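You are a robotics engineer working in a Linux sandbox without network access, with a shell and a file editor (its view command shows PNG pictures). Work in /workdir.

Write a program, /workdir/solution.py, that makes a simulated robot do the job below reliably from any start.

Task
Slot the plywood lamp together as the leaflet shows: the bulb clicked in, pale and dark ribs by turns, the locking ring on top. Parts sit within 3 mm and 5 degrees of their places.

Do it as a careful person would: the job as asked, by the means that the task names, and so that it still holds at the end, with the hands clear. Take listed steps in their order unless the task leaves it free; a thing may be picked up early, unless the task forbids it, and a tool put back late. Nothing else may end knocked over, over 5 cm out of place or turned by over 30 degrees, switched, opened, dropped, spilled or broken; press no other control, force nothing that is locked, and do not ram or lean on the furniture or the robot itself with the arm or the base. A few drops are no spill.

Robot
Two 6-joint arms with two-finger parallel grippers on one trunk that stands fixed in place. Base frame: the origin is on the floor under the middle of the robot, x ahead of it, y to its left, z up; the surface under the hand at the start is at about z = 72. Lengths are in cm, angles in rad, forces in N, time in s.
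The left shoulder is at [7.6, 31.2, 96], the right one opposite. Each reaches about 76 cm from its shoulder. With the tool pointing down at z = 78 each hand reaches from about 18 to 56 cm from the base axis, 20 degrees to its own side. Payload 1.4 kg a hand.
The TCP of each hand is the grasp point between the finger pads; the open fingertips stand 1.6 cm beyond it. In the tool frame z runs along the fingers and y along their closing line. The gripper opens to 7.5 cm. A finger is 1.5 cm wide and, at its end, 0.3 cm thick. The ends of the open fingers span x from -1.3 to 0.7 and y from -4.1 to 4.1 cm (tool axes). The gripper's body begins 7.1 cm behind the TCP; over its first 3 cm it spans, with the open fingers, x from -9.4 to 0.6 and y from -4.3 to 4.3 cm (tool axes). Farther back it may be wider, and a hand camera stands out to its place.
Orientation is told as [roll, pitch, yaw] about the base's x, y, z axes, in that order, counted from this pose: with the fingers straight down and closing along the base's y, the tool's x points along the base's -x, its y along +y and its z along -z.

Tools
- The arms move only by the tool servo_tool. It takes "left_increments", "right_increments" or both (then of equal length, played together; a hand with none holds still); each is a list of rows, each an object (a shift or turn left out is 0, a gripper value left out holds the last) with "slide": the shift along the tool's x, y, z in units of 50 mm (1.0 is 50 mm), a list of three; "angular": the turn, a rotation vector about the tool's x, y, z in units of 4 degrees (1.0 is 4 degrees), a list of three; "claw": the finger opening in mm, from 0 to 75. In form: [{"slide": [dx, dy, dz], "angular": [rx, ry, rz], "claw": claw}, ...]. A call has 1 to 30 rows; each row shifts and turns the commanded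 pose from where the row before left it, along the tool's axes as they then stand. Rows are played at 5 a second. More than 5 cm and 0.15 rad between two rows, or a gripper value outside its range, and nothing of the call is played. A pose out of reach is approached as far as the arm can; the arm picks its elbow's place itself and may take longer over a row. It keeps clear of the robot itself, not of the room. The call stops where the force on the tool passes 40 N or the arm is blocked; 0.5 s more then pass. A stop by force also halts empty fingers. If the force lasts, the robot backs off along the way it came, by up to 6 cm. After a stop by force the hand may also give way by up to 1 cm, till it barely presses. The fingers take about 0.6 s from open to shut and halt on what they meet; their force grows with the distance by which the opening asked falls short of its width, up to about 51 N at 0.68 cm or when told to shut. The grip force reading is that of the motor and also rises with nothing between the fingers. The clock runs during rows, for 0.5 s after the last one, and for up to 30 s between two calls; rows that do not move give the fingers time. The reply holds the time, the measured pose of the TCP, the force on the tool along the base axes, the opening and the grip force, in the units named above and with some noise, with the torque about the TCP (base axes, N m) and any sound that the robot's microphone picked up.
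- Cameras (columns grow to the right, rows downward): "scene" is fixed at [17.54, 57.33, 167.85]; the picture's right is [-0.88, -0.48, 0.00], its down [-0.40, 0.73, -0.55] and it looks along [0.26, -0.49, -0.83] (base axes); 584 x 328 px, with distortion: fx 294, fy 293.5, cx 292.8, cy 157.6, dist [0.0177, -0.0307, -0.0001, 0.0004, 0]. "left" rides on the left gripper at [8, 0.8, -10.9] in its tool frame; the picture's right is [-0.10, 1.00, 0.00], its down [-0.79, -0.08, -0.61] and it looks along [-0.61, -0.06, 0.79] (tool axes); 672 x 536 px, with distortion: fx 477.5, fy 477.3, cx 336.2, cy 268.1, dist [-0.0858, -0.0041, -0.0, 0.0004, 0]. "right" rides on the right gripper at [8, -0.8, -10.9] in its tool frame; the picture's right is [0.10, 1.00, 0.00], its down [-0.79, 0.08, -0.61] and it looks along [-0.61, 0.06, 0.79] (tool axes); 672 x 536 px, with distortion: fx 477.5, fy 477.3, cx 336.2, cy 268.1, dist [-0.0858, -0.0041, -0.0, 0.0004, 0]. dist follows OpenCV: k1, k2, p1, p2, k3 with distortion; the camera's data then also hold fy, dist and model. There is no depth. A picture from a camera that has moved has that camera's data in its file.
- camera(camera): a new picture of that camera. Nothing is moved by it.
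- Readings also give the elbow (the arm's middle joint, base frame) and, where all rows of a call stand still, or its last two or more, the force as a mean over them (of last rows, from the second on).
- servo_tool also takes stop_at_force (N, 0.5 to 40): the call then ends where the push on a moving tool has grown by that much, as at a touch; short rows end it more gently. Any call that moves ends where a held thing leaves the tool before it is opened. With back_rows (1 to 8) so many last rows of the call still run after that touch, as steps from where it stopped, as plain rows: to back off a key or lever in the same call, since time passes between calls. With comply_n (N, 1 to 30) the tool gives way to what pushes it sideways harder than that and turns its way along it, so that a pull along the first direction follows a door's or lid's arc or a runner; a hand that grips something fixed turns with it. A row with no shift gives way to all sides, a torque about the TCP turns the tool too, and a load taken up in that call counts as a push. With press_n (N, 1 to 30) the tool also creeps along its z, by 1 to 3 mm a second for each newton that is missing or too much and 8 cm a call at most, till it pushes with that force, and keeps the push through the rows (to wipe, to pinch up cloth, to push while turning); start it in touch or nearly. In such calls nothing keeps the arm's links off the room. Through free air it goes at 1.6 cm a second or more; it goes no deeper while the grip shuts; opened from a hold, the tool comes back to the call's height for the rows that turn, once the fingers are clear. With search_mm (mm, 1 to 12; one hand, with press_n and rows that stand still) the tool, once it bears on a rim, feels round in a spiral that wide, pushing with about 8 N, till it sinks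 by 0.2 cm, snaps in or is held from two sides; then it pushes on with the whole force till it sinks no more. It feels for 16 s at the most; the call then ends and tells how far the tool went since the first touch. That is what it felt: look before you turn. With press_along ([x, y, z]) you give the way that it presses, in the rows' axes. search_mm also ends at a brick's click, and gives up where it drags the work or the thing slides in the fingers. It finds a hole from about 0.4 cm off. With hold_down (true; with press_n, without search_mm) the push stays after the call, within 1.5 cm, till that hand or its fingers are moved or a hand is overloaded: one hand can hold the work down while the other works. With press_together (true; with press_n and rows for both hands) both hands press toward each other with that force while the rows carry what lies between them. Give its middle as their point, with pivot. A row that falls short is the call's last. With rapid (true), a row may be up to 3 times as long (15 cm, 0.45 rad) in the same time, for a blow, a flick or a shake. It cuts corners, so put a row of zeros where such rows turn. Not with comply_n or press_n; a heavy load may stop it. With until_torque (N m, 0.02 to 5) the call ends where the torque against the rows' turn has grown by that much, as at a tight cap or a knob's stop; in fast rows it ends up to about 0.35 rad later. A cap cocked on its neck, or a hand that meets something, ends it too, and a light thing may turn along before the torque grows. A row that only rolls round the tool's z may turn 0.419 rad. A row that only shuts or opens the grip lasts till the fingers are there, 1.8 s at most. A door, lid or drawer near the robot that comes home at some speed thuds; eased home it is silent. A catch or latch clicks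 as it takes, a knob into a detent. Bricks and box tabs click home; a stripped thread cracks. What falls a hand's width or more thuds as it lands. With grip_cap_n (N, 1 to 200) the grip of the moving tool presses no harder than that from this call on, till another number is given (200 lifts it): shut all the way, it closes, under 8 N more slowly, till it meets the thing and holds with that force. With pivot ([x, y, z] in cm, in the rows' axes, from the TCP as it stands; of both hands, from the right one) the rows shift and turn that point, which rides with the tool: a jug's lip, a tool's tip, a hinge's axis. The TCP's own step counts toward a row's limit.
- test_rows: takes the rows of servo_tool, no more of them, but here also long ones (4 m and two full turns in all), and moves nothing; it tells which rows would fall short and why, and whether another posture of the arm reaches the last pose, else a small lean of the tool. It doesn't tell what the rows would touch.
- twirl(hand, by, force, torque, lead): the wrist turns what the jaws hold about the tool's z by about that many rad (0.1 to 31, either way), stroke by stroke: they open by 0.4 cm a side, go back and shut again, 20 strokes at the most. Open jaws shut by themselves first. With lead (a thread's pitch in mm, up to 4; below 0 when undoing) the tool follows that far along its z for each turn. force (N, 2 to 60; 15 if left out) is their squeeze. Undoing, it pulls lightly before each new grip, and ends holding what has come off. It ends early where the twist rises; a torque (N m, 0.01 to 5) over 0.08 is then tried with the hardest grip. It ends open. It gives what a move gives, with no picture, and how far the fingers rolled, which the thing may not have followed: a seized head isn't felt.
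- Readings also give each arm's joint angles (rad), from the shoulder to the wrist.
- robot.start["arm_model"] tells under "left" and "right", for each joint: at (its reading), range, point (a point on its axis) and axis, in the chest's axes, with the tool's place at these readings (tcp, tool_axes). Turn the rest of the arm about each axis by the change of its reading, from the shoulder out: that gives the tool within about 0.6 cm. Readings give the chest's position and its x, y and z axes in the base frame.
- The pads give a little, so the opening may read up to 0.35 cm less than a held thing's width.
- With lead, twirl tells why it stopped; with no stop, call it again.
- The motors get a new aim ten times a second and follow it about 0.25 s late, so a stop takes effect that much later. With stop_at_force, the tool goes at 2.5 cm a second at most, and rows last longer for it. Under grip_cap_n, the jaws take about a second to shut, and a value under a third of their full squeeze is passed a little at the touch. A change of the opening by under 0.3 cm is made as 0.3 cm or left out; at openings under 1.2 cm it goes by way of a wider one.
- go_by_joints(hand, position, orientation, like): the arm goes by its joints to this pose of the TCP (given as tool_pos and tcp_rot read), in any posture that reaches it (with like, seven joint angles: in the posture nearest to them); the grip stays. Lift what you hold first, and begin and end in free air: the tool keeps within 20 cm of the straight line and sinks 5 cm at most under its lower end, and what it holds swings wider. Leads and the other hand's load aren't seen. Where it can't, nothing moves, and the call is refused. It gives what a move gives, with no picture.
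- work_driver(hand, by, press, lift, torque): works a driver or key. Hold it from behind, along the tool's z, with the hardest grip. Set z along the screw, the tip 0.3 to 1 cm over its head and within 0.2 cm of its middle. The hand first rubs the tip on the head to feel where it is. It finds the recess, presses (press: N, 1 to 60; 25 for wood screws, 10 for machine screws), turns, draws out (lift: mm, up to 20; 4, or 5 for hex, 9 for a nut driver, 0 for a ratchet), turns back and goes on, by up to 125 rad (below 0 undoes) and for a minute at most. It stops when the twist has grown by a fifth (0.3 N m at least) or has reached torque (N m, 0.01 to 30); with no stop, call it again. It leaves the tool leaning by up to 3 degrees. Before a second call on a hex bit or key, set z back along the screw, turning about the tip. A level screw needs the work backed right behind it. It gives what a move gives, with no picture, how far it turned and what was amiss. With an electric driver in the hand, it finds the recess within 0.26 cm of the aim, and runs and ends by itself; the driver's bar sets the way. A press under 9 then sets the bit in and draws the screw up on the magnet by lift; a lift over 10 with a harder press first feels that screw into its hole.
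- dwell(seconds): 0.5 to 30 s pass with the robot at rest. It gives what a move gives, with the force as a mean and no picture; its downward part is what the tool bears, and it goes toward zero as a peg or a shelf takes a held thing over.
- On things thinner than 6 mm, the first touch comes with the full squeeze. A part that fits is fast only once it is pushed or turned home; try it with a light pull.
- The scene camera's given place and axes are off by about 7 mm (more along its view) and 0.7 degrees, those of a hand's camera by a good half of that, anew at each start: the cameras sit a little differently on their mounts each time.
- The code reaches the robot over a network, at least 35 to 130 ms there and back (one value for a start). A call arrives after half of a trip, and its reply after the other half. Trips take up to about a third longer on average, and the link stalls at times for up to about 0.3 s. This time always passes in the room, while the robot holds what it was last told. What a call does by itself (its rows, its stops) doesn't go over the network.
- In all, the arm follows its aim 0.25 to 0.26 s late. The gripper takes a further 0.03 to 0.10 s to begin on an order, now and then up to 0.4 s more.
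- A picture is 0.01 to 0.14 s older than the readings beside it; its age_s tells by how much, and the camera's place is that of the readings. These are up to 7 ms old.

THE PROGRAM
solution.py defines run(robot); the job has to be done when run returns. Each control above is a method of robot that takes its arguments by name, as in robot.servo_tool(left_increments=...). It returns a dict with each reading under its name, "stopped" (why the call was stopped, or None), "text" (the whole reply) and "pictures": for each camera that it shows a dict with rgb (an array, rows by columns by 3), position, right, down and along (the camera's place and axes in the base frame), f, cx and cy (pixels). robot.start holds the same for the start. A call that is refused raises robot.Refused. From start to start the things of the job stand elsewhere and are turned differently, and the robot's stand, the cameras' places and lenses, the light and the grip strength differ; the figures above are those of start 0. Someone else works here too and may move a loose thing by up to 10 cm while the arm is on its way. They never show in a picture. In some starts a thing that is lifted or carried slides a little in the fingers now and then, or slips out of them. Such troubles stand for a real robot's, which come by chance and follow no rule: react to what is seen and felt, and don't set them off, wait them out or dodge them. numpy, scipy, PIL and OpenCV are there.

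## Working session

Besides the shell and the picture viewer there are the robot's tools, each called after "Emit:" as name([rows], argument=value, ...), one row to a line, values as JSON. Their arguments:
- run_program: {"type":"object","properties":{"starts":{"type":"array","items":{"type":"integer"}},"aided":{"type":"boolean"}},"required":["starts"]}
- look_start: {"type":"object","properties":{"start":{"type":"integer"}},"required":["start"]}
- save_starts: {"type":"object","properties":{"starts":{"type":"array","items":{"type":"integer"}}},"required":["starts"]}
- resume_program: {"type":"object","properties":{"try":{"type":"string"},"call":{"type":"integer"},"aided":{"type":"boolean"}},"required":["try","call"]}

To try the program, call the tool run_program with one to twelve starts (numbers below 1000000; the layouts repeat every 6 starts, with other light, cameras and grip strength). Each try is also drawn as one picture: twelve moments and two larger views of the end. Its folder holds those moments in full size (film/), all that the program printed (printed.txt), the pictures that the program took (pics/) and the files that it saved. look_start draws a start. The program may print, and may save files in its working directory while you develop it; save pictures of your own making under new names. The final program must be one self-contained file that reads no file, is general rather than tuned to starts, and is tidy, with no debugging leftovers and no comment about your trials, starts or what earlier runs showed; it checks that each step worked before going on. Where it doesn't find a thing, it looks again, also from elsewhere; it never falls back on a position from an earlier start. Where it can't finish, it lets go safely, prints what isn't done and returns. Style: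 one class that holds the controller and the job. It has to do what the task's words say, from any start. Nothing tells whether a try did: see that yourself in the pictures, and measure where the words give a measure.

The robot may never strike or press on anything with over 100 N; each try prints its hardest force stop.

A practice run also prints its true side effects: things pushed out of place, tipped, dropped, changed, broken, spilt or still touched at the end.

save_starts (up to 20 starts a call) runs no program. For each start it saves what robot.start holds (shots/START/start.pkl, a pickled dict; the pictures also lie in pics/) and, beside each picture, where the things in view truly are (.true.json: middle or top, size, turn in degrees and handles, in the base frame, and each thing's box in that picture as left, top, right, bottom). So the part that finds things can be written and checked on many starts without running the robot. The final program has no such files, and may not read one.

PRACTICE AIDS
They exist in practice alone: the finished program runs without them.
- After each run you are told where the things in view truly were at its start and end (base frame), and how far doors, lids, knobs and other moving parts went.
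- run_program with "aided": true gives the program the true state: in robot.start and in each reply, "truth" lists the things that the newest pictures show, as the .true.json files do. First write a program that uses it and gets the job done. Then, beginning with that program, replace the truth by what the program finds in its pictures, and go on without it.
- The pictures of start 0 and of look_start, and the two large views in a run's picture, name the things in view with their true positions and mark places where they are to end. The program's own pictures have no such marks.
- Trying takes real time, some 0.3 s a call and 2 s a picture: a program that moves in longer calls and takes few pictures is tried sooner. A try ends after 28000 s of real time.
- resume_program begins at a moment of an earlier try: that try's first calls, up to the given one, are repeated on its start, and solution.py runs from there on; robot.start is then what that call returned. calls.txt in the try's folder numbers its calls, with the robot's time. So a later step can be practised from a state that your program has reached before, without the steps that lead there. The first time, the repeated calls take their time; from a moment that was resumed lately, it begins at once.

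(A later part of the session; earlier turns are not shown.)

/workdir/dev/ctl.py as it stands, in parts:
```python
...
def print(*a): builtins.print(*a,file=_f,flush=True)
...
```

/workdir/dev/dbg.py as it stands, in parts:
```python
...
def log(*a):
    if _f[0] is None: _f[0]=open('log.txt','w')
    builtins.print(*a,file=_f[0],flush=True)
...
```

```bash
cd /workdir && sed -n 270,360p dev/p5_job.py
```

```text
        for force in forces:
            height = (carry(self.tool(hand) @ inverse(goal), tip) - tip)[2]
            self.creep(hand, [self.pushing(hand, shift(z=max(height - 0.4, 0)) @ goal, tip, -force * EZ)], 0.6, 2.0)
            clicked = "snap" in self.reply["text"]
            if clicked:
                break
        self.creep(hand, [self.tool(hand)], 1.0, 3.0)
        return clicked

    def is_home(self, hand, kind, foot, held, seat):
        """Whether a part that does not click has sunk all the way."""
        if kind is not TUBE:  # both ends of a seated tube are hidden
            foot, held = self.measure(hand, kind, held)
        height = carry(inverse(foot @ seat) @ self.tool(hand) @ held, kind.tip)[2] - kind.tip[2]
        return height < (0.5 if kind is TUBE else 0.3)

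    def insert(self, hand, kind, foot, held, seat):
        """Sink the part that has just been measured over its seat into it; returns its pose in the tool's frame."""
        for offset in ((0, 0), (0, 0.1), (0, -0.1), (0.12, 0), (-0.12, 0), (0.1, 0.2), (0.1, -0.2), (0.25, 0), (0, 0)):
            place = foot @ seat @ shift(*offset)
            goal = place @ inverse(held)
            self.approach(hand, [shift(z=kind.depth + height) @ goal for height in (0.75, 0.5, 0.25)])
            if self.seek(hand, kind, place, goal):
                clicked = self.press(hand, carry(place, kind.tip), goal, kind.home)
                if clicked if kind is BULB else self.is_home(hand, kind, foot, held, seat):
                    self.load.trail = []
                    return held
            self.creep(hand, [self.tool(hand), shift(z=kind.depth + 1.2) @ goal])
            foot, held = self.measure(hand, kind, held)
        raise Trouble(f"the {kind.name} does not go into its place")

    def bring(self, hand, kind, held, seat):
        """Carry a round part over its seat; returns the seat, turned by slots to suit the arm."""
        def hover(seat):
            return shift(z=kind.hover) @ self.foot @ seat @ inverse(held)

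        def merit(seat):
            aside = wrap(bearing(-hover(seat)[:2, 0]) - self.shoulder_bearing(hand, self.foot))
            return min(self.margin(hand, hover(seat)), 0.2) - abs(aside) / 500

        seat = max((seat @ spin(30 * k) for k in range(12)), key=merit)
        lifted = self.above(hand, self.aim(hand), hover(seat)[2, 3])
        self.convey(hand, [shift(z=2) @ self.aim(hand), lifted, hover(seat)])
        return seat

    def fit_core(self, kind):
        """Fit the bulb, the tube or the wheel."""
        hand, held = self.pick(kind)
        seat = self.bring(hand, kind, held, shift(z=kind.seat))
        foot, held = self.measure(hand, kind, held)
        heights = np.linspace(kind.hover - 0.4, kind.depth + 1.4, 3)
        self.approach(hand, [shift(z=height) @ foot @ seat @ inverse(held) for height in heights], 0.8)
        held = self.insert(hand, kind, *self.measure(hand, kind, held), seat)
        del self.loose[kind.name]
        if kind is BULB:
            self.slide_foot(hand, held)
        self.release()
        self.park(hand)
        if np.linalg.norm(self.inspect(OTHER[hand], kind, seat)[:3, 3]) > 0.7:
            raise Trouble(f"the {kind.name} is not in its place")
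        self.fitted.append(kind.name)

    # -------------------------------------------------------------- ribs

    def rib_hands(self):
        return sorted(HANDS, key=lambda hand: -self.racks[hand].paleness)

    def work_place(self, hand):
        """Where the lamp is to stand while a hand takes the next rib from its rack and fits it."""
        rack = self.racks[hand]
        rib = rack.pose @ rack_place(rack.ribs[0])
        solids, things = hand_solids(RIB.opening), self.obstacles()
        lane = np.vstack([carry(rib @ shift(out, 0, RIB.hover) @ RIB.grip, np.vstack(solids)) for out in (0, 3, 6.3)])
        lane = lane[lane[:, 2] < CLEAR + 2, :2]
        swung = spin(SIDE[hand] * (WORK_BEARING - 65)) @ RIB.grip

        def merit(place):
            room = min(np.hypot(*(things - place)[:, :2].T).min() - 10.3,
                       np.hypot(*(lane - place[:2]).T).min() - (10.3 if self.slots else WHEEL_RADIUS),
                       clearance([carry(pose_of(place) @ swung, solid) for solid in solids], things))
            return min(room, 2.5) - 0.05 * abs(place[1] - self.first_foot[1, 3])

        return max((np.array([WORK_X, y, TABLE + FOOT_HEIGHT]) for y in np.arange(-15, 15, 0.5)), key=merit)

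    def slide_foot(self, hand, held):
        """Slide the foot to its work place by the clicked bulb, and press that home again."""
        start = self.tool(hand)
        goal = pose_of(self.work_place(self.rib_hands()[0]) - self.foot[:3, 3]) @ start
        if np.linalg.norm((goal - start)[:2, 3]) < 1.2:
            return
        for force in (4.5, 6, 7, 8, 9):
```

```bash
cd /workdir && python3 - <<'E'
import re,glob,numpy as np
rows=[]
for f in sorted(glob.glob('runs/034_start*/log.txt')):
    o=None;n=0
    for l in open(f):
        m=re.match(r'\s*gap (open|centred) \d+ \[(.*?)\] \[(.*?)\]',l)
        if m:
            a=np.array(m[2].split(),float); b=np.array(m[3].split(),float)
            if m[1]=='open': o=(a,b)
            else:
                n+=1; rows.append((f[14:16],n,o[0].mean(),a.mean(),o[1][3],b[3],o[1][5],b[5]))
R=np.array([r[1:] for r in rows])
print('open sd',R[:,1].std(),'max',abs(R[:,1]).max(),'centred sd',R[:,2].std(),abs(R[:,2]).max())
print(np.percentile(abs(R[:,1]),[50,75,90,95]),np.percentile(abs(R[:,2]),[50,75,90,95]))
for r in rows:
    if abs(r[2])>.18 or abs(r[3])>.18: print(r[0],r[1],np.round(r[2:],2))
E
grep -n "gap" -B12 -A8 dev/dbg.py | sed -n 1,80p; cat dev/p4_ctl.py
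```

```text
open sd 0.08694211480726986 max 0.18333333333333335 centred sd 0.12959674682141561 0.31666666666666665
[0.06333333 0.10333333 0.14266667 0.16966667] [0.07666667 0.16166667 0.21666667 0.2435    ]
55 1 [-0.18 -0.07 -1.34  0.21 -0.63  0.28]
55 12 [ 0.03  0.32  0.82 -0.18 -0.5  -0.41]
56 12 [ 0.07  0.22  1.13 -0.09  0.92 -0.41]
57 1 [ 0.18  0.02  0.63 -0.41  0.   -0.04]
57 7 [-0.13 -0.2  -0.58 -0.12 -0.06  0.26]
57 8 [-0.06 -0.22  0.6   0.25 -0.12 -0.13]
58 4 [-0.06 -0.3  -0.23  0.04 -0.07  0.31]
58 5 [-0.02 -0.2  -0.38  0.18 -0.9   0.21]
58 6 [-0.1  -0.23  0.32 -0.18  0.88  0.07]
58 7 [-0.02 -0.22 -0.08  0.37 -0.3   0.24]
58 9 [ 0.13 -0.2   0.02  0.24 -0.11  0.08]
58 10 [ 0.08 -0.18  0.07  0.07 -0.67 -0.03]
58 11 [ 0.02 -0.26  0.19  0.28 -0.35 -0.22]
60 1 [ 0.01  0.22 -0.53 -0.01 -0.63  0.07]
60 3 [-0.06  0.18 -1.1   0.06 -0.64  0.12]
60 5 [-0.1   0.23 -1.22 -0.23 -0.63  0.09]
60 9 [-0.02  0.28 -0.44 -0.12 -0.16  0.2 ]
1-import pickle, builtins, time, sys
2-import numpy as np, cv2
3-import lamp
4-from lamp import *
5-np.set_printoptions(precision=2,suppress=True,linewidth=220)
6-_f=[None]
7-def log(*a):
8-    if _f[0] is None: _f[0]=open('log.txt','w')
9-    builtins.print(*a,file=_f[0],flush=True)
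10-def g6(a,b):
11:    v=gap(a,b); return np.r_[v[:3],np.degrees(v[3:])]
12-def w6(a,b):
13:    v=(gap(a,b).reshape(2,3)@a[:3,:3].T).ravel(); return np.r_[v[:3],np.degrees(v[3:])]
14-def xyz(p): return np.r_[p[:3,3],bearing(p[:2,0]),np.degrees(np.arccos(min(1,abs(p[2,2]))))]
15-FITS=[]; _fit=lamp.fit
16-def _spyfit(*a,**k):
17-    r=_fit(*a,**k); FITS.append(r); del FITS[:-100]; return r
18-lamp.fit=_spyfit
19-class Spy:
20-    "counts calls like calls.txt and keeps the last picture"
21-    def __init__(s,r): s.r=r; s.start=r.start; s.Refused=r.Refused; s.n=0; s.truth=r.start.get('truth'); s.pic=None
--
48-    def grip(s,hand,*a,**k):
49-        w=super().grip(hand,*a,**k)
50-        if s.verbose: s.note(hand,'grip')
51-        return w
52-    def look(s,hand,name=None):
53-        v=super().look(hand); v.n=s.robot.n
54-        p=dict(s.robot.pic); p.update(other=v.other,slots=list(s.slots),core=list(s.core),foot=s.foot,pose=v.pose,tool=v.tool,hand=hand,opening=v.opening,joints=v.joints,truth=s.robot.truth,mount=s.mount[hand])
55-        pickle.dump(p,open((name or 'v%04d'%s.robot.n)+'.pkl','wb'))
56-        return v
57-    def jlag(s,hand,what=''):
58-        "joint lag (deg) and joint torque from the force reading"
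59-        p,pts,ax=forward(s.chain[hand],s.joints(hand)); J=np.c_[np.cross(ax,p[:3,3]-pts),ax].T
60:        lag=np.linalg.solve(J,(gap(s.told(hand),s.command[hand]).reshape(2,3)@s.told(hand)[:3,:3].T).ravel())
61-        tau=J.T@np.r_[np.array(s.reply[hand+'_force'])/100,s.reply[hand+'_wrist_torque']]
62-        log('   J',what,np.degrees(lag),tau); return lag,tau
63-    def locate(s,view,o,guess,slack,radius=0.0,yaws=(0,)):
64-        r=super().locate(view,o,guess,slack,radius,yaws)
65-        if s.verbose or r.share<.66: log('   locate',getattr(o,'__name__',''),getattr(view,'n',''),'r',radius,w6(guess,r.pose),r.hits,round(r.share,2))
66-        return r
67-    def measure(s,hand,kind,held,*a,**k):
68-        foot,new=super().measure(hand,kind,held,*a,**k); pose=s.tool(hand)@new; r=min(FITS[-72:],key=lambda r: np.abs(r.pose-pose).max()); p=inverse(foot)@pose; p=spin(-30*round(bearing(p[:2,0])/30))@p
--
108-    def see_wheel(s,view,foot,seat):
109-        out=super().see_wheel(view,foot,seat); w,p=FITS[-1],foot@seat; log('   wheel',view.n,g6(p,w.pose),w.hits,round(w.share,2),'' if out is not None else 'NONE'); return out
110-    def slide_foot(s,hand,held):
111-        v=s.verbose; s.verbose=True; log('  slide to',s.work_place(s.rib_hands()[0])); super().slide_foot(hand,held); s.verbose=v
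112-    def swing(s,hand,held,target):
113-        n=s.robot.n; a=xyz(s.foot); super().swing(hand,held,target); log('  swing',s.robot.n-n,'calls from',a[:4],'target',xyz(target)[:4],'got',xyz(s.foot)[:4])
114-    def inspect(s,hand,kind,*a,**k):
115-        n=s.robot.n
116-        e=super().inspect(hand,kind,*a,**k); log('  inspect',kind.name,s.robot.n,g6(np.eye(4),e),'tip %.2f'%(carry(e,kind.tip)[2]-kind.tip[2]),s.robot.n-n,'calls',[(r.hits,round(r.share,2)) for r in sorted(FITS[-9:] if kind is RIB else FITS[-3:],key=lambda r:-r.score)[:2]],'top %.2f'%(carry(e,[6,0,17])[0]-6) if kind is RIB else ''); return e
117-    def leave_rib(s,hand,held,seat):
118-        s.leaving=(held,seat); super().leave_rib(hand,held,seat)
119-    leaving=None
120:    def gaps(s,hand,foot,what):
121-        held,seat=s.leaving; rel=inverse(s.tool(hand))@foot@seat
122:        log('   gap',what,s.robot.n,carry(rel,[[8.3,0,5.2],[10.2,0,5.2],[8,0,15.8]])[:,1],g6(s.tool(hand),foot@seat@inverse(held)))
123-    def approach(s,hand,stages,*a):
124:        if s.leaving: s.gaps(hand,stages[0]@s.leaving[0]@inverse(s.leaving[1]),'open')
125-        super().approach(hand,stages,*a)
126:        if s.leaving and s.second_look: s.gaps(hand,s.locate_lamp(s.look(hand),s.foot,0).pose,'centred')
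127-        s.leaving=None
128-    second_look=True
129-    def reaches(s,hand,path):
130-        ok=super().reaches(hand,path)
131-        if not ok: log('  not reachable',hand,xyz(path[-1]))
132-        return ok
133-    def true(s,name,k=0): return [x for x in s.robot.truth if x['name']==name][k]
134-def loadview(run,n):

Trouble = RuntimeError


class LampBuilder:
    """Drives both arms, keeps track of the parts and builds the lamp.

    Poses are true poses in the base frame; `told` marks what the robot itself reports."""

    def __init__(self, robot):
        self.robot = robot
        self.reply = robot.start
        self.chain = {hand: chain_of(robot.start, hand) for hand in HANDS}
        self.faults = {hand: np.zeros(10) for hand in HANDS}
        self.command = {hand: self.told(hand) for hand in HANDS}
        self.told_mount = {hand: inverse(self.told(hand)) @ camera_pose(robot.start["pictures"][hand]) for hand in HANDS}
        self.mount = dict(self.told_mount)
        self.lead = np.eye(4)  # by how much the working hand is aimed beyond its goal, against friction
        self.foot = shift(42, 0, TABLE + FOOT_HEIGHT)
        self.first_foot = self.foot
        self.loose = {}  # where each part that is still to be picked was last seen, by name
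        self.racks = {}  # on each hand's side: its pose, and its ribs from the lamp outward
        self.fitted = []  # the names of the parts that are in the lamp, ribs apart
        self.slots = []  # of the foot, that hold a rib
        self.unchecked = None  # the hand and the slot of a rib that is fitted but has not been looked at yet
        self.load = None  # the part in a hand: that hand, the part's kind and the way it has come
        self.watched = None  # the last view of a held part from the other hand

    @property
    def core(self):
        return CORE[:len(self.fitted)]

    # -------------------------------------------------------------- moving

    def told(self, hand):
        return pose_of(self.reply[hand + "_tool_pos"],
                       Rotation.from_euler("xyz", self.reply[hand + "_tcp_rot"]).as_matrix() @ TOOL_DOWN)

    def joints(self, hand):
        return np.array(self.reply[hand + "_joint angles"])[JOINTS]

    def opening(self, hand):
        return self.reply[hand + "_width"]

    def flex(self, hand, joints=None):
        return flex(self.chain[hand], self.joints(hand) if joints is None else joints, self.faults[hand])

    def tool(self, hand):
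        """Where the tool is."""
        return self.told(hand) @ self.flex(hand)

    def aim(self, hand):
        """Where the tool is told to be."""
        return self.command[hand] @ self.flex(hand)

    def command_for(self, hand, goal, joints):
        """The command that brings the tool to a true pose, its joint angles and their margin."""
        for _ in range(3):
            command = goal @ inverse(self.flex(hand, joints))
            joints, margin = solve_joints(self.chain[hand], command, joints)
        return command, joints, margin

    def margin(self, hand, goal):
        """How easily the hand reaches a pose (rad from a joint limit; negative: not at all)."""
        return self.command_for(hand, goal, solve_joints(self.chain[hand], goal)[0])[2]

    def rows_for(self, hand, path, step, twist):
        """Servo rows along straight legs through the poses of `path`, and the commands they reach."""
        rows, commands = [], []
        start, command, joints = self.aim(hand), self.command[hand], self.joints(hand)
        for goal in path:
            leg = gap(start, goal)
            count = int(np.ceil(max(np.linalg.norm(leg[:3]) / step, np.linalg.norm(leg[3:]) / np.radians(twist), 1e-3)))
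            for k in range(1, count + 1):
                target, joints, margin = self.command_for(hand, between(start, goal, k / count), joints)
                if margin < 0.005:
                    return None, None
                change, command = gap(command, target), target
                rows.append({"slide": list(change[:3] / 5), "angular": list(np.degrees(change[3:]) / 4)})
                commands.append(command)
            start = goal
        return rows, commands

    def move(self, hand, path, step=3.0, twist=6.0, claw=None, rest=0, **options):
        """Follow a path at `step` cm and `twist` degrees a row; False if it was not played to its end."""
        rows, commands = self.rows_for(hand, path, step, twist)
        if rows is None:
            return False
        if claw is not None:
            rows[0]["claw"] = 10 * claw
        rows, commands = rows + [{}] * rest, commands + commands[-1:] * rest
        for k in range(0, len(rows), 30):
            self.reply = self.robot.servo_tool(**{hand + "_increments": rows[k:k + 30]}, **options)
            self.command[hand] = commands[k:k + 30][-1]
            if self.reply["stopped"] or "out of reach" in self.reply["text"]:
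                self.command[hand] = self.told(hand)
                return False
        return True

    def reaches(self, hand, path):
        """Whether the robot would play a path to its end."""
        rows = self.rows_for(hand, path, 12, 30)[0]
        return rows is not None and "would fall short" not in self.robot.test_rows(**{hand + "_increments": rows[:30]})["text"]

    def follow(self, hand, path, step=3.0, twist=6.0, claw=None):
        if not self.move(hand, path, step, twist, claw, rest=1):
            raise Trouble(f"the {hand} hand did not get to its goal ({self.reply['stopped'] or 'out of reach'})")

    def above(self, hand, pose, height=CLEAR):
        """A pose lifted clear of all parts, the fingers tilted outward as far as the wrist needs it."""
        poses = [raised(pose, height) @ spin(-tilt, EY) for tilt in (0, 6, 12, 18)]
        return next((pose for pose in poses if self.margin(hand, pose) > 0.05), poses[0])

    def route(self, hand, goal):
        return [self.above(hand, self.aim(hand)), self.above(hand, goal), goal]

    def go(self, hand, goal, claw):
        """Take an empty hand to a pose, passing over all parts."""
        route = self.route(hand, goal)
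        if self.aim(hand)[2, 3] < CLEAR - 1:
            self.follow(hand, route[:1])
        self.follow(hand, route[1:], claw=claw)
        lag = gap(self.told(hand), self.command[hand])
        if np.linalg.norm(lag[:3]) > 0.8 or np.linalg.norm(lag[3:]) > 0.025:  # count was lost at a stop
            self.command[hand] = self.told(hand)

    def creep(self, hand, path, step=0.4, twist=1.5):
        self.follow(hand, [self.lead @ goal for goal in path], step, twist)

    def approach(self, hand, stages, step=0.5):
        """Go through poses one by one, making up for the lag seen at each."""
        self.lead = np.eye(4)
        for stage, gain in zip(stages, (1.0, 0.8, 0.6, 0.6, 0.6)):
            self.creep(hand, [stage], step, 2.0)
            tool = self.tool(hand)
            self.lead = between(tool, stage, gain) @ inverse(tool) @ self.lead

    def pushing(self, hand, goal, point, force):
        """The aim with which the soft arm, held at `goal`, pushes with `force` (N) at `point`."""
        joints = self.joints(hand)
        pose, points, axes = forward(self.chain[hand], joints)
        torques = np.cross(axes, point - points) @ force / 100
        return forward(self.chain[hand], joints + torques / STIFFNESS)[0] @ inverse(pose) @ goal

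    def grip(self, hand, opening, force=200):
        self.reply = self.robot.servo_tool(**{hand + "_increments": [{"claw": 10 * opening}]}, grip_cap_n=force)
        return self.opening(hand)

    # -------------------------------------------------------------- looking

    def look(self, hand):
        view = view_of(self.robot.camera(camera=hand)["pictures"][hand])
        view.hand, view.joints, view.opening = hand, self.joints(hand), self.opening(hand)
        view.other = [carry(self.tool(OTHER[hand]), solid) for solid in hand_solids(self.opening(OTHER[hand]))]
        return self.place_view(view)

    def place_view(self, view):
        """Give a view its true pose and mask both hands, by the present calibration."""
        hand = view.hand
        view.tool = view.told @ inverse(self.told_mount[hand]) @ self.flex(hand, view.joints)
        view.pose = view.tool @ self.mount[hand]
        view.free = np.ones_like(view.free)
        view.free[GRIPPER_ROW:] = 0
        return covered(view, view.other + [carry(view.tool, solid) for solid in finger_solids(view.opening)], 5)

    def viewpoint(self, hand, target, yaw, tilt, distance, angle=24.0, roll=0.0):
        """Tool pose above all parts that shows `target` at `angle` degrees from the fingers' direction."""
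        axes = tool_at((0, 0, 0), yaw, tilt) @ spin(roll, EX)
        sight = carry(axes, [-np.sin(np.radians(angle)), 0, np.cos(np.radians(angle))])
        pose = pose_of(target) @ axes @ pose_of(-self.mount[hand][:3, 3])
        return pose_of(-sight * max(distance, (pose[2, 3] - CLEAR) / sight[2])) @ pose

    def calibrate_mount(self, hand, views):
        """Where the camera sits on the hand, from the fingers' silhouette."""
        brightest = np.minimum(np.max([view.layers[BRIGHT] for view in views], axis=0), 130)
        blend = SimpleNamespace(**{**vars(views[0]), "layers": (brightest, 0 * brightest), "pose": np.eye(4),
                                   "free": np.ones_like(views[0].free)})
        outline = placed(inverse(self.told_mount[hand]), finger_outline(blend.opening))
        result = fit([blend], lambda eye: outline, np.eye(4), (0.3, 0.3, 0.5, 0.2, 0.2, 0.2), (40, 25, 15, 8, 4, 2, 2))
        if result.share < 0.6:
            raise Trouble(f"the {hand} camera does not show its fingers")
        self.mount[hand] = self.told_mount[hand] @ inverse(result.pose)

    def calibrate_arms(self, sightings):
        """Both arms' joint offsets and sag, from sightings (view, foot in the camera's frame)."""
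        def foot_from(view, relative, faults):
            hand = view.hand
            bend = flex(self.chain[hand], view.joints, faults[HANDS.index(hand)])
            return view.told @ inverse(self.told_mount[hand]) @ bend @ self.mount[hand] @ relative

        def misses(x):
            foot, faults = first @ shift(x[20], x[21]) @ spin(x[22]), x[:20].reshape(2, 10)
            errors = np.array([gap(foot, foot_from(*sighting, faults)) for sighting in sightings])
            return np.r_[(errors / [0.12, 0.12, 0.12, 0.004, 0.004, 0.004]).ravel(), x[:20] / spread]

        def unturned(view, relative):
            yaw = bearing((inverse(first) @ foot_from(view, relative, none))[:2, 0])
            return view, relative @ spin(wrap(yaw, 30) - yaw)

        spread, none = np.tile(np.radians([1.5, 3, 3, 4, 3, 4, 2, 1.5, 1.5, 1.5]), 2), np.zeros((2, 10))
        first = upright(foot_from(*sightings[0], none), TABLE + FOOT_HEIGHT)
        sightings = [unturned(*sighting) for sighting in sightings]
        result = least_squares(misses, np.zeros(23), x_scale=np.r_[spread, 1, 1, 1])
        self.faults = dict(zip(HANDS, result.x[:20].reshape(2, 10)))
        self.foot = first @ shift(*result.x[20:22]) @ spin(result.x[22])
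        return np.abs(result.fun[:-20]).max()

    def circle_foot(self, hand):
        """Look at the foot from several sides, above all parts; returns the views and sightings."""
        views, sightings = [], []
        for yaw, tilt, roll, angle in ((40, 12, 0, 22), (5, 12, 0, 22), (15, 25, 12, 18), (40, 30, 0, 14),
                                       (70, 20, -10, 18), (80, 12, 0, 22), (40, 18, 0, 30)):
            goal = self.viewpoint(hand, self.foot[:3, 3], -SIDE[hand] * yaw, tilt, 20, angle, SIDE[hand] * roll)
            if self.move(hand, [goal], claw=7.5, rest=1):
                views.append(self.look(hand))
                foot = spot_foot(views[-1])
                if foot is not None:
                    sightings.append((views[-1], inverse(views[-1].pose) @ foot))
                    self.foot = upright(foot, TABLE + FOOT_HEIGHT)
        return views, sightings

    def park(self, hand):
        self.go(hand, tool_at((30, 42 * SIDE[hand], CLEAR + 2), 0, 10), 7.5)

    def calibrate(self):
        """Learn both arms' faults from pictures of the foot; returns these pictures."""
        views, sightings = [], []
        self.park("right")
        for hand in HANDS:
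            own_views, own_sightings = self.circle_foot(hand)
            if len(own_sightings) < 3:
                raise Trouble(f"the {hand} camera does not find the lamp's foot")
            self.calibrate_mount(hand, own_views)
            views, sightings = views + own_views, sightings + own_sightings
            self.park(hand)
        self.calibrate_arms(sightings)
        self.first_foot = self.foot
        return [self.place_view(view) for view in views]

    def locate(self, view, outline_of, guess, slack, radius=0.0, yaws=(0,)):
        """Fit a thing to a view, after a search round the guess if a radius is given."""
        starts = search(view, outline_of, guess, radius, yaws) if radius else [guess]
        return max((fit([view], outline_of, start, slack) for start in starts), key=lambda result: result.hits)
```

```bash
cd /workdir && cat dev/spoil.txt; cat dev/p3_parts.py
```

```text
class Spoil(Dbg):
    "development test of the remedies: leaves some ribs proud on purpose, and presses the ring twice"
    def untwist(s,hand,seat):
        super().untwist(hand,seat)
        if len(s.slots) in (6,12):
            place=s.foot@seat; t=s.aim(hand); out=0.4
            s.follow(hand,[place@shift(*d)@inverse(place)@t for d in ((0,0,2.0),(out*1.5,0,2.0),(out*1.5,0,1.4))],0.4)
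            log('  SPOILT')
    once=0
    def inspect(s,hand,kind,*a):
        e=super().inspect(hand,kind,*a)
        if kind is RING and s.once<3:
            s.once+=1; return spin(120*s.once)@spin(4,EX)@spin(-120*s.once)@e
        return e
def run(robot):
    Spoil(robot).build()

# ------------------------------------------------------------------ the parts' shapes (cm)

FOOT_RADIUS, FOOT_HEIGHT = 9.5, 2.4
RECESS_RADIUS, RECESS_DEPTH = 2.52, 1.4
SLOT_INNER, SLOT_OUTER, SLOT_WIDTH = 5.39, 8.41, 0.42
BULB_RADIUS, BULB_HEIGHT = 1.4, 4.7
TUBE_RADIUS, TUBE_BORE, TUBE_LENGTH = 2.5, 2.15, 16.0
WHEEL_RADIUS, WHEEL_DISC, WHEEL_PLUG = 6.5, 0.6, 0.8
KNOB_RADIUS, KNOB_HEIGHT = 1.08, 2.0
RING_OUTER, RING_INNER, RING_THICKNESS = 8.3, 6.67, 0.6
RACK_HEIGHT, RACK_PITCH = 2.0, 3.6
RACK_BACK, RACK_FRONT, RACK_END = 3.6, 10.52, 11.15
RIB_THICKNESS = 0.4
# A rib's corners as distance from the lamp's axis and height above the foot.
RIB_TAB = [(5.1, 0), (5.39, 0), (5.39, -1.2), (5.59, -1.41), (8.19, -1.41), (8.39, -1.2), (8.39, 0), (9.02, 0)]
RIB_BODY = [(9.02, 0), (9.8, 2.2), (10.19, 4.4), (10.29, 6.7), (9.96, 9.3), (9.3, 12), (8.0, 15.8), (6.58, 15.8),
            (6.58, 16.6), (6.0, 17.52), (5.2, 17.52), (5.2, 13), (6.0, 11.5), (6.93, 9.2), (7.32, 7), (7.18, 5.2),
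            (6.26, 2.5), (5.1, 0)]
AROUND = np.arange(0, 360, 6.0)


def finger_outline(opening):
    """Silhouette of both fingers in the tool's frame."""
    one = placed(shift(y=opening / 2), np.vstack([
        line((0.56, 0.335, 1.27), (0.57, 0.69, -0.8), 10, EY), line((0.61, 0.59, -0.83), (0.635, 1.85, -3.9), 10, EY),
        line((-0.36, 0.02, 1.61), (0.57, 0.03, 1.63), 8, -EY), line((-3.29, 0.09, -1.47), (-0.55, 0, 1.62), 10, -EY)]))
    return np.vstack([one, placed(pose_of(axes=np.diag([1, -1, 1])), one)])


def finger_solids(opening):
    corners = np.array([(0.65, 0, 1.65), (0.65, 0.35, 1.65), (-0.6, 0, 1.65), (0.7, 0, -7), (0.7, 2.7, -5.8),
                        (-8.3, 0, -6), (-8.3, 2.5, -6)]) + [0, opening / 2, 0]
    return [corners, corners * [1, -1, 1]]


def flat_on_pads(held):
    """A rib's pose in the tool's frame with its faces laid against the finger pads."""
    across = EY * np.sign(held[1, 1])
    return pose_of(held[:3, 3] * [1, 0, 1], square(np.c_[held[:3, 0] * [1, 0, 1], across, held[:3, 2] * [1, 0, 1]]))


def hand_solids(opening):
    body = [(x, y, z) for x in (-9.4, 0.8) for y in (-4.5, 4.5) for z in (-7, -10)]
    wrist = [(x, y, z) for x in (-8.5, -0.3) for y in (-4.5, 4.5) for z in (-10, -27)]
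    camera = [(x, y, z) for x in (0, 10.3) for y in (-2.3, 2.3) for z in (-10.3, -13.8)]
    return finger_solids(opening) + [np.array(box, float) for box in (body, wrist, camera)]


def cylinder(radius, low, high):
    heights = np.linspace(low, high, int((high - low) / 2.5) + 2)
    return np.vstack([arc(radius, height, AROUND[::3], 1)[:, :3] for height in heights])


def slot_outline():
    half = SLOT_WIDTH / 2
    return np.vstack([line((SLOT_INNER, half, 0), (SLOT_OUTER, half, 0), 7, EY),
                      line((SLOT_INNER, -half, 0), (SLOT_OUTER, -half, 0), 7, -EY),
                      arc(SLOT_INNER, 0, [0], -1), arc(SLOT_OUTER, 0, [0], 1)])


def foot_outline(eye, slots=range(12), recess=True):
    """The foot's frame lies in the middle of its top face, x along slot 0."""
    slot = slot_outline()
    near = np.array([heading(angle) @ eye > FOOT_RADIUS + 1 for angle in AROUND])
    far = np.array([heading(angle) @ eye < FOOT_RADIUS - 1 for angle in AROUND])
    pieces = [placed(spin(30 * k), slot) for k in slots]
    pieces += [arc(FOOT_RADIUS, 0, AROUND[near], -1), arc(FOOT_RADIUS, 0, AROUND[far], -1, PALE)]
    return np.vstack(pieces + [arc(RECESS_RADIUS, 0, AROUND[::2], 1)] * recess)


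def flanks(radius, low, high, eye, count, layer=EITHER):
    """The two sides of an upright cylinder's silhouette."""
    half = np.degrees(np.arccos(min(radius / np.hypot(*eye[:2]), 1)))
    outs = [heading(bearing(eye) + half), heading(bearing(eye) - half)]
    return np.vstack([line(radius * out + low * EZ, radius * out + high * EZ, count, out, layer) for out in outs])


def bulb_outline(eye):
    """The bulb's frame lies in the middle of its underside."""
    middle = (BULB_HEIGHT - BULB_RADIUS) * EZ
    distance = np.linalg.norm(eye - middle)
    toward, side = (eye - middle) / distance, heading(bearing(eye) + 90)
    angles = np.radians(np.arange(-84, 85, 7.0))[:, None]
    out = np.cos(angles) * np.cross(toward, side) + np.sin(angles) * side
    lean = BULB_RADIUS / distance
    dome = np.c_[middle + BULB_RADIUS * (lean * toward + np.sqrt(1 - lean ** 2) * out), np.cross(toward, out), -out,
                 np.full(len(out), PALE)]
    return np.vstack([dome, arc(BULB_RADIUS, 2.95, bearing(eye) + np.arange(-70, 71, 7), -1, WARM)])


def held_bulb_outline(eye):
    """A bulb between the fingers, where its bright base shows against the foot."""
    return any_edge(np.vstack([bulb_outline(eye), flanks(BULB_RADIUS, 0, 1.5, eye, 5),
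                               arc(BULB_RADIUS - 0.03, 0, bearing(eye) + np.arange(-60, 61, 5), 1)]))


def tube_outline(eye, lower_end=EITHER):
    """The tube's frame lies in the middle of its upper end."""
    pieces = [flanks(TUBE_RADIUS, -TUBE_LENGTH + 0.3, -0.3, eye, 20 if np.linalg.norm(eye) > 20 else 36),
              arc(TUBE_RADIUS, -TUBE_LENGTH, bearing(eye) + np.arange(-60, 61, 10), -1, lower_end)]
    if eye[2] > 0.2 * np.hypot(*eye[:2]):
        return np.vstack(pieces + [arc(TUBE_RADIUS, 0, AROUND[::2], -1), arc(TUBE_BORE, 0, AROUND[::2], 1)])
    return np.vstack(pieces + [arc(TUBE_RADIUS, 0, bearing(eye) + np.arange(-60, 61, 10), 1, EITHER)])


def wheel_outline(eye):
    """The wheel's frame lies in the middle of its disc's top face, x along notch 0."""
    notch = [arc(5.15, 0, [0], -1, EITHER)]
    for side in (1, -1):
        notch += [line((5.15, 0.23 * side, 0), (6.08, 0.23 * side, 0), 3, side * EY, EITHER),
                  line((6.08, 0.23 * side, 0), (6.48, 0.45 * side, 0), 1, side * EY, EITHER)]
    notch = np.vstack(notch)
    pieces = [placed(spin(30 * k), notch) for k in range(12)]
    for k in range(12):
        layer = BRIGHT if heading(30 * k + 15) @ eye > WHEEL_RADIUS + 2 else PALE
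        pieces.append(arc(WHEEL_RADIUS, 0, 30 * k + np.arange(7, 24, 4), -1, layer))
    return np.vstack(pieces + [flanks(KNOB_RADIUS, 0.2, KNOB_HEIGHT - 0.4, eye, 4, BRIGHT),
                               arc(KNOB_RADIUS, 0, bearing(eye) + np.arange(-60, 61, 20), 1)])


def ring_outline(eye, lifted=False):
    """The ring's frame lies in the middle of its top face; lifted, it has anything behind it."""
    angles = np.arange(0, 360, 3.0)
    nearness = np.array([heading(angle) @ eye for angle in angles])
    near, far = angles[nearness > RING_OUTER + 4], angles[nearness < RING_INNER - 8]
    top = np.vstack([arc(RING_OUTER, 0, angles[nearness < RING_OUTER], -1, WARM), arc(RING_OUTER, 0, near, -1),
                     arc(RING_INNER, 0, angles[nearness > RING_INNER], 1, WARM), arc(RING_INNER, 0, far, 1)])
    lower = [arc(RING_OUTER, -RING_THICKNESS, near, 1), arc(RING_INNER, -RING_THICKNESS, far, 1)]
    return any_edge(np.vstack([top] + lower)) if lifted else top


def rib_outline(eye, tab=False):
    """A rib's frame is that of the foot with the rib in slot 0; a rack's that of a rib in its middle."""
    half, pieces = RIB_THICKNESS / 2, []
    corners = np.insert(RIB_TAB[:-1] * tab + RIB_BODY, 1, 0, axis=1).astype(float)
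    for start, end in zip(corners, corners[1:]):
        out = np.cross(EY, end - start)
        count = int(np.linalg.norm(end - start) / 0.4 + 0.5)
        for side in (1, -1):
            faces_eye, face_shows = out @ (eye - start) > 0, side * eye[1] > half
            if faces_eye or face_shows:
                brighter = side * EY if faces_eye else out
                pieces.append(line(start + side * half * EY, end + side * half * EY, count, brighter))
    for corner in corners[[4, 5] if tab else [0]]:
        ray = (corner - eye)[[0, 2]]
        if not tab or (ray[1] / ray[0] > 1) == (corner[0] < 8.3):
            pieces.append(line(corner - 0.15 * EY, corner + 0.15 * EY, 4, -EZ))
    return np.vstack(pieces)


def rack_place(index):
    return shift(y=RACK_PITCH * (index - 2.5))


def rack_outline(eye, ribs=None, height=20.0):
    """Up to `height`; `ribs` gives the pose of the rib in each slot that holds one, by default all upright."""
    ribs = {k: rack_place(k) for k in range(6)} if ribs is None else ribs
    pieces = [line((RACK_FRONT, -RACK_END, 0), (RACK_FRONT, RACK_END, 0), 40, -EX),
              line((RACK_BACK, -RACK_END, 0), (RACK_BACK, RACK_END, 0), 30, EX, WARM)]
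    for side in (1, -1):
        corner = np.array([RACK_FRONT, side * RACK_END, 0])
        pieces.append(line((RACK_BACK, side * RACK_END, 0), corner, 16, -side * EY, WARM))
        pieces.append(line(corner, corner - RACK_HEIGHT * EZ, 6, side * EY))
    pieces += [placed(rack_place(k), slot_outline()) for k in range(6) if k not in ribs]
    outline = np.vstack(pieces + [placed(pose, rib_outline(carry(inverse(pose), eye))[::3]) for pose in ribs.values()])
    return outline[outline[:, 2] < height]


RIB_SOLIDS = [np.array([(r, y, h) for r, h in piece for y in (-0.2, 0.2)])
              for piece in (RIB_TAB[1:-1], RIB_BODY[:4] + RIB_BODY[-4:], RIB_BODY[3:-3])]
RIB_AREA = cv2.dilate(cv2.fillPoly(np.zeros((220, 120), np.uint8), [np.int32(np.add(RIB_BODY, [0, 2]) * 10)], 1),
                      np.ones((4, 4)))  # in mm, from 2 cm under the foot's top


def in_sight(points, eye, slots, core):
    """Which points (foot's frame) are hidden by neither the foot, the ribs in `slots` nor the cylinders of `core`."""
    rays = eye - points + 1e-6
    hidden = points[:, 2] < -0.3
    for slot in slots:
        axes = spin(30 * slot)[:3, :3]
        starts, ways = points @ axes, rays @ axes
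        for side in (-0.25, 0.25):
            share = (side - starts[:, 1]) / ways[:, 1]
            spots = 10 * (starts + share[:, None] * ways + 2 * EZ)
            across = RIB_AREA[np.clip(spots[:, 2], 0, 219).astype(int), np.clip(spots[:, 0], 0, 119).astype(int)]
            hidden |= (share > 0) & (share < 1) & (across > 0)
    for radius, low, high in core:
        first, last = np.sort(np.clip(([[low], [high]] - points[:, 2]) / rays[:, 2], 0.01, 1), axis=0)
        nearest = np.clip(-(points * rays)[:, :2].sum(1) / (rays[:, :2] ** 2).sum(1), first, last)
        hidden |= (last > first) & (np.hypot(*(points + nearest[:, None] * rays)[:, :2].T) < radius + 0.15)
    return ~hidden


def lamp_outline(eye, slots, core):
    """The foot, and the lower ends of the ribs that stand in it."""
    foot = foot_outline(eye, [slot for slot in range(12) if slot not in slots], recess=len(core) < 2)
    pieces = [foot[in_sight(foot[:, :3], eye, slots, core)]]
    for slot in slots:
        place = spin(30 * slot)
        own_eye = eye @ place[:3, :3]
        side = np.sign(own_eye[1])
        rib = np.vstack([rib_outline(own_eye), line((5.3, 0.2 * side, 0), (9, 0.2 * side, 0), 7, side * EY)])
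        rib = placed(place, rib[rib[:, 2] < 2.2])
        pieces.append(rib[in_sight(rib[:, :3], eye, set(slots) - {slot}, core)])
    return np.vstack(pieces)


# Ways to rub a part about on the rim of its seat: strokes through sways, in the part's frame.
SPIRAL = [[-0.5 * EZ]] + [[k / 16 * heading(45 * k), (k + 1) / 16 * heading(45 * k + 45)] for k in range(3, 24, 2)]
ACROSS = [[-0.7 * EZ], [1.3 * EY], [-1.3 * EY], [-EZ], [-1.2 * EZ]]

# What is known of each kind of part.
#   level: the height of its frame where it lies at first
#   slack, yaws, least: how it is fitted to pictures there; held_...: the same between the fingers
#   grip: the tool's pose in its frame; opening, width: of the fingers before and while they hold it
#   seat: the height of its frame above the foot in the lamp; hover: how far above that it is brought
#   posts: from which bearings and at what heights the other hand looks at it there; own_view: the holding hand looks too
#   tip: its point that touches first; depth: how far it sinks from there
#   push, strokes: how it seeks its seat; home: the forces that press it home
BULB = SimpleNamespace(
    name="bulb", outline=bulb_outline, solids=[cylinder(BULB_RADIUS, 0, BULB_HEIGHT)], level=TABLE,
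    slack=(0.5, 0.5, 0.15, 0.1, 0.1, 0.01), yaws=(0,), least=25,
    held_outline=held_bulb_outline, held_slack=(0.2, 0.1, 0.5, 1, 2, 0.01),
    grip=tool_at((0, 0, 3.2), 0, 5), opening=4.5, width=2.7, seat=-RECESS_DEPTH, hover=4.0,
    posts=((55, 8),), own_view=True, tip=0 * EZ, depth=0.85, push=2.5, strokes=SPIRAL, home=(5, 10, 15, 20, 25, 30))
TUBE = SimpleNamespace(
    name="tube", outline=tube_outline, solids=[cylinder(TUBE_RADIUS, -TUBE_LENGTH, 0)], level=TABLE + TUBE_LENGTH,
    slack=(0.5, 0.5, 0.5, 0.7, 0.7, 0.01), yaws=(0,), least=30,
    held_outline=lambda eye: tube_outline(eye, BRIGHT), held_slack=(0.5, 0.5, 0.7, 2, 2, 0.01),
    grip=tool_at((0, 0, -4), 0, 45), opening=7.5, width=4.9, seat=TUBE_LENGTH - RECESS_DEPTH, hover=7.4,
    posts=((84, 6), (48, 6)), own_view=False, tip=-TUBE_LENGTH * EZ, depth=RECESS_DEPTH, push=2.0, strokes=SPIRAL, home=(3, 4, 6))
WHEEL = SimpleNamespace(
    name="wheel", outline=wheel_outline, level=TABLE + WHEEL_DISC + WHEEL_PLUG,
    solids=[cylinder(WHEEL_RADIUS, -WHEEL_DISC, 0), cylinder(KNOB_RADIUS, 0, KNOB_HEIGHT)],
    slack=(0.5, 0.5, 0.5, 1, 1, 3), yaws=range(-12, 13, 6), least=45,
    held_outline=wheel_outline, held_slack=(0.5, 0.5, 0.7, 3, 3, 3),
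    grip=tool_at((0, 0, 2.0), 0, 18), opening=4.2, width=2.05, seat=TUBE.seat + WHEEL_DISC, hover=4.0,
    posts=((55, 8),), own_view=False, tip=-(WHEEL_DISC + WHEEL_PLUG) * EZ, depth=WHEEL_PLUG, push=1.5, strokes=SPIRAL, home=(3, 4))
RIB = SimpleNamespace(
    name="rib", outline=rib_outline, solids=RIB_SOLIDS, level=TABLE + RACK_HEIGHT,
    slack=(1, 1, 0.7, 1, 1, 3), least=45,
    held_outline=lambda eye: rib_outline(eye, tab=True), held_slack=(0.5, 0.06, 0.5, 0.12, 3, 0.12),
    grip=tool_at((9.4, 0, 6.3), 180, 45), opening=1.6, width=0.35, seat=0.0, hover=3.2,
    posts=((55, 8),), own_view=True, tip=np.array([6.9, 0, -1.4]), depth=1.4, push=1.5, strokes=ACROSS, home=(3, 4, 6))
RING = SimpleNamespace(
    name="ring", outline=ring_outline, solids=[cylinder(RING_OUTER, -RING_THICKNESS, 0)], level=TABLE + 1.6,
    slack=(0.5, 0.5, 0.5, 1, 1, 0.01), yaws=(0,), least=45,
    held_outline=lambda eye: ring_outline(eye, lifted=True), held_slack=(0.5, 0.5, 0.7, 3, 3, 0.01),
    grip=tool_at((-0.5, 7.485, 0.45), 0, 22), opening=3.4, width=1.55, seat=15.8 + RING_THICKNESS, hover=5.0,
    posts=((55, 9),), own_view=False, tip=-RING_THICKNESS * EZ, depth=1.7)
KINDS = {kind.name: kind for kind in (BULB, TUBE, WHEEL, RING)}
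CORE = [(BULB_RADIUS, 0, 3.3), (TUBE_RADIUS, 0, TUBE.seat), (WHEEL_RADIUS, TUBE.seat, WHEEL.seat)]


def spot_foot(view):
    """Find the bare foot by its slots, even if the camera's pose is off by some degrees."""
    grey = view.layers[BRIGHT]
    ground = cv2.morphologyEx(grey, cv2.MORPH_CLOSE, np.ones((15, 15)))
    dark = ((grey < 0.6 * ground) & (ground > 90) & (view.free > 0)).astype(np.uint8)
    middles, ends = [], []
    for contour in cv2.findContours(dark, cv2.RETR_LIST, cv2.CHAIN_APPROX_NONE)[0]:
        if 20 < len(contour) < 300:
            rays = cv2.undistortPoints(contour.astype(float), view.lens, view.dist)[:, 0]
            rays = np.c_[rays, np.ones(len(rays))] @ view.pose[:3, :3].T
            spots = view.pose[:3, 3] + rays * (TABLE + FOOT_HEIGHT - view.pose[2, 3]) / np.minimum(rays[:, 2:], -0.05)
            middle = spots.mean(0)
            axes = np.linalg.svd(spots - middle, full_matrices=False)[2]
            length, width = np.ptp((spots - middle) @ axes[:2].T, axis=0)
            if 2.2 < length < 4.2 and width < 0.9:
                middles += [middle, middle]
                ends += [middle + 6.9 * axes[0], middle - 6.9 * axes[0]]
    if not ends:
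        return None
    middles, ends = np.array(middles), np.array(ends)
    close = np.linalg.norm(ends[:, None] - ends, axis=2) < 2.0
    members = close[close.sum(1).argmax()]
    if members.sum() < 5:
        return None
    centre, middles = ends[members].mean(0), middles[members]
    angles = np.radians([bearing(middle - centre) for middle in middles])
    yaw = np.angle(np.exp(12j * angles).sum()) / 12
    model = np.array([6.9 * heading(30 * k) for k in np.round((angles - yaw) * 6 / np.pi)])
    guess, target = pose_of(centre) @ spin(np.degrees(yaw)), project(view, middles)
    change = least_squares(lambda x: np.r_[(project(view, carry(guess @ step_of(x), model)) - target).ravel(), 8 * x[3:]],
                           np.zeros(6), loss="soft_l1").x
    result = fit([view], foot_outline, guess @ step_of(change), (3, 3, 3, 8, 8, 8), (6, 4, 3, 2, 2))
    return result.pose if result.share > 0.6 and result.hits > 90 else None
```

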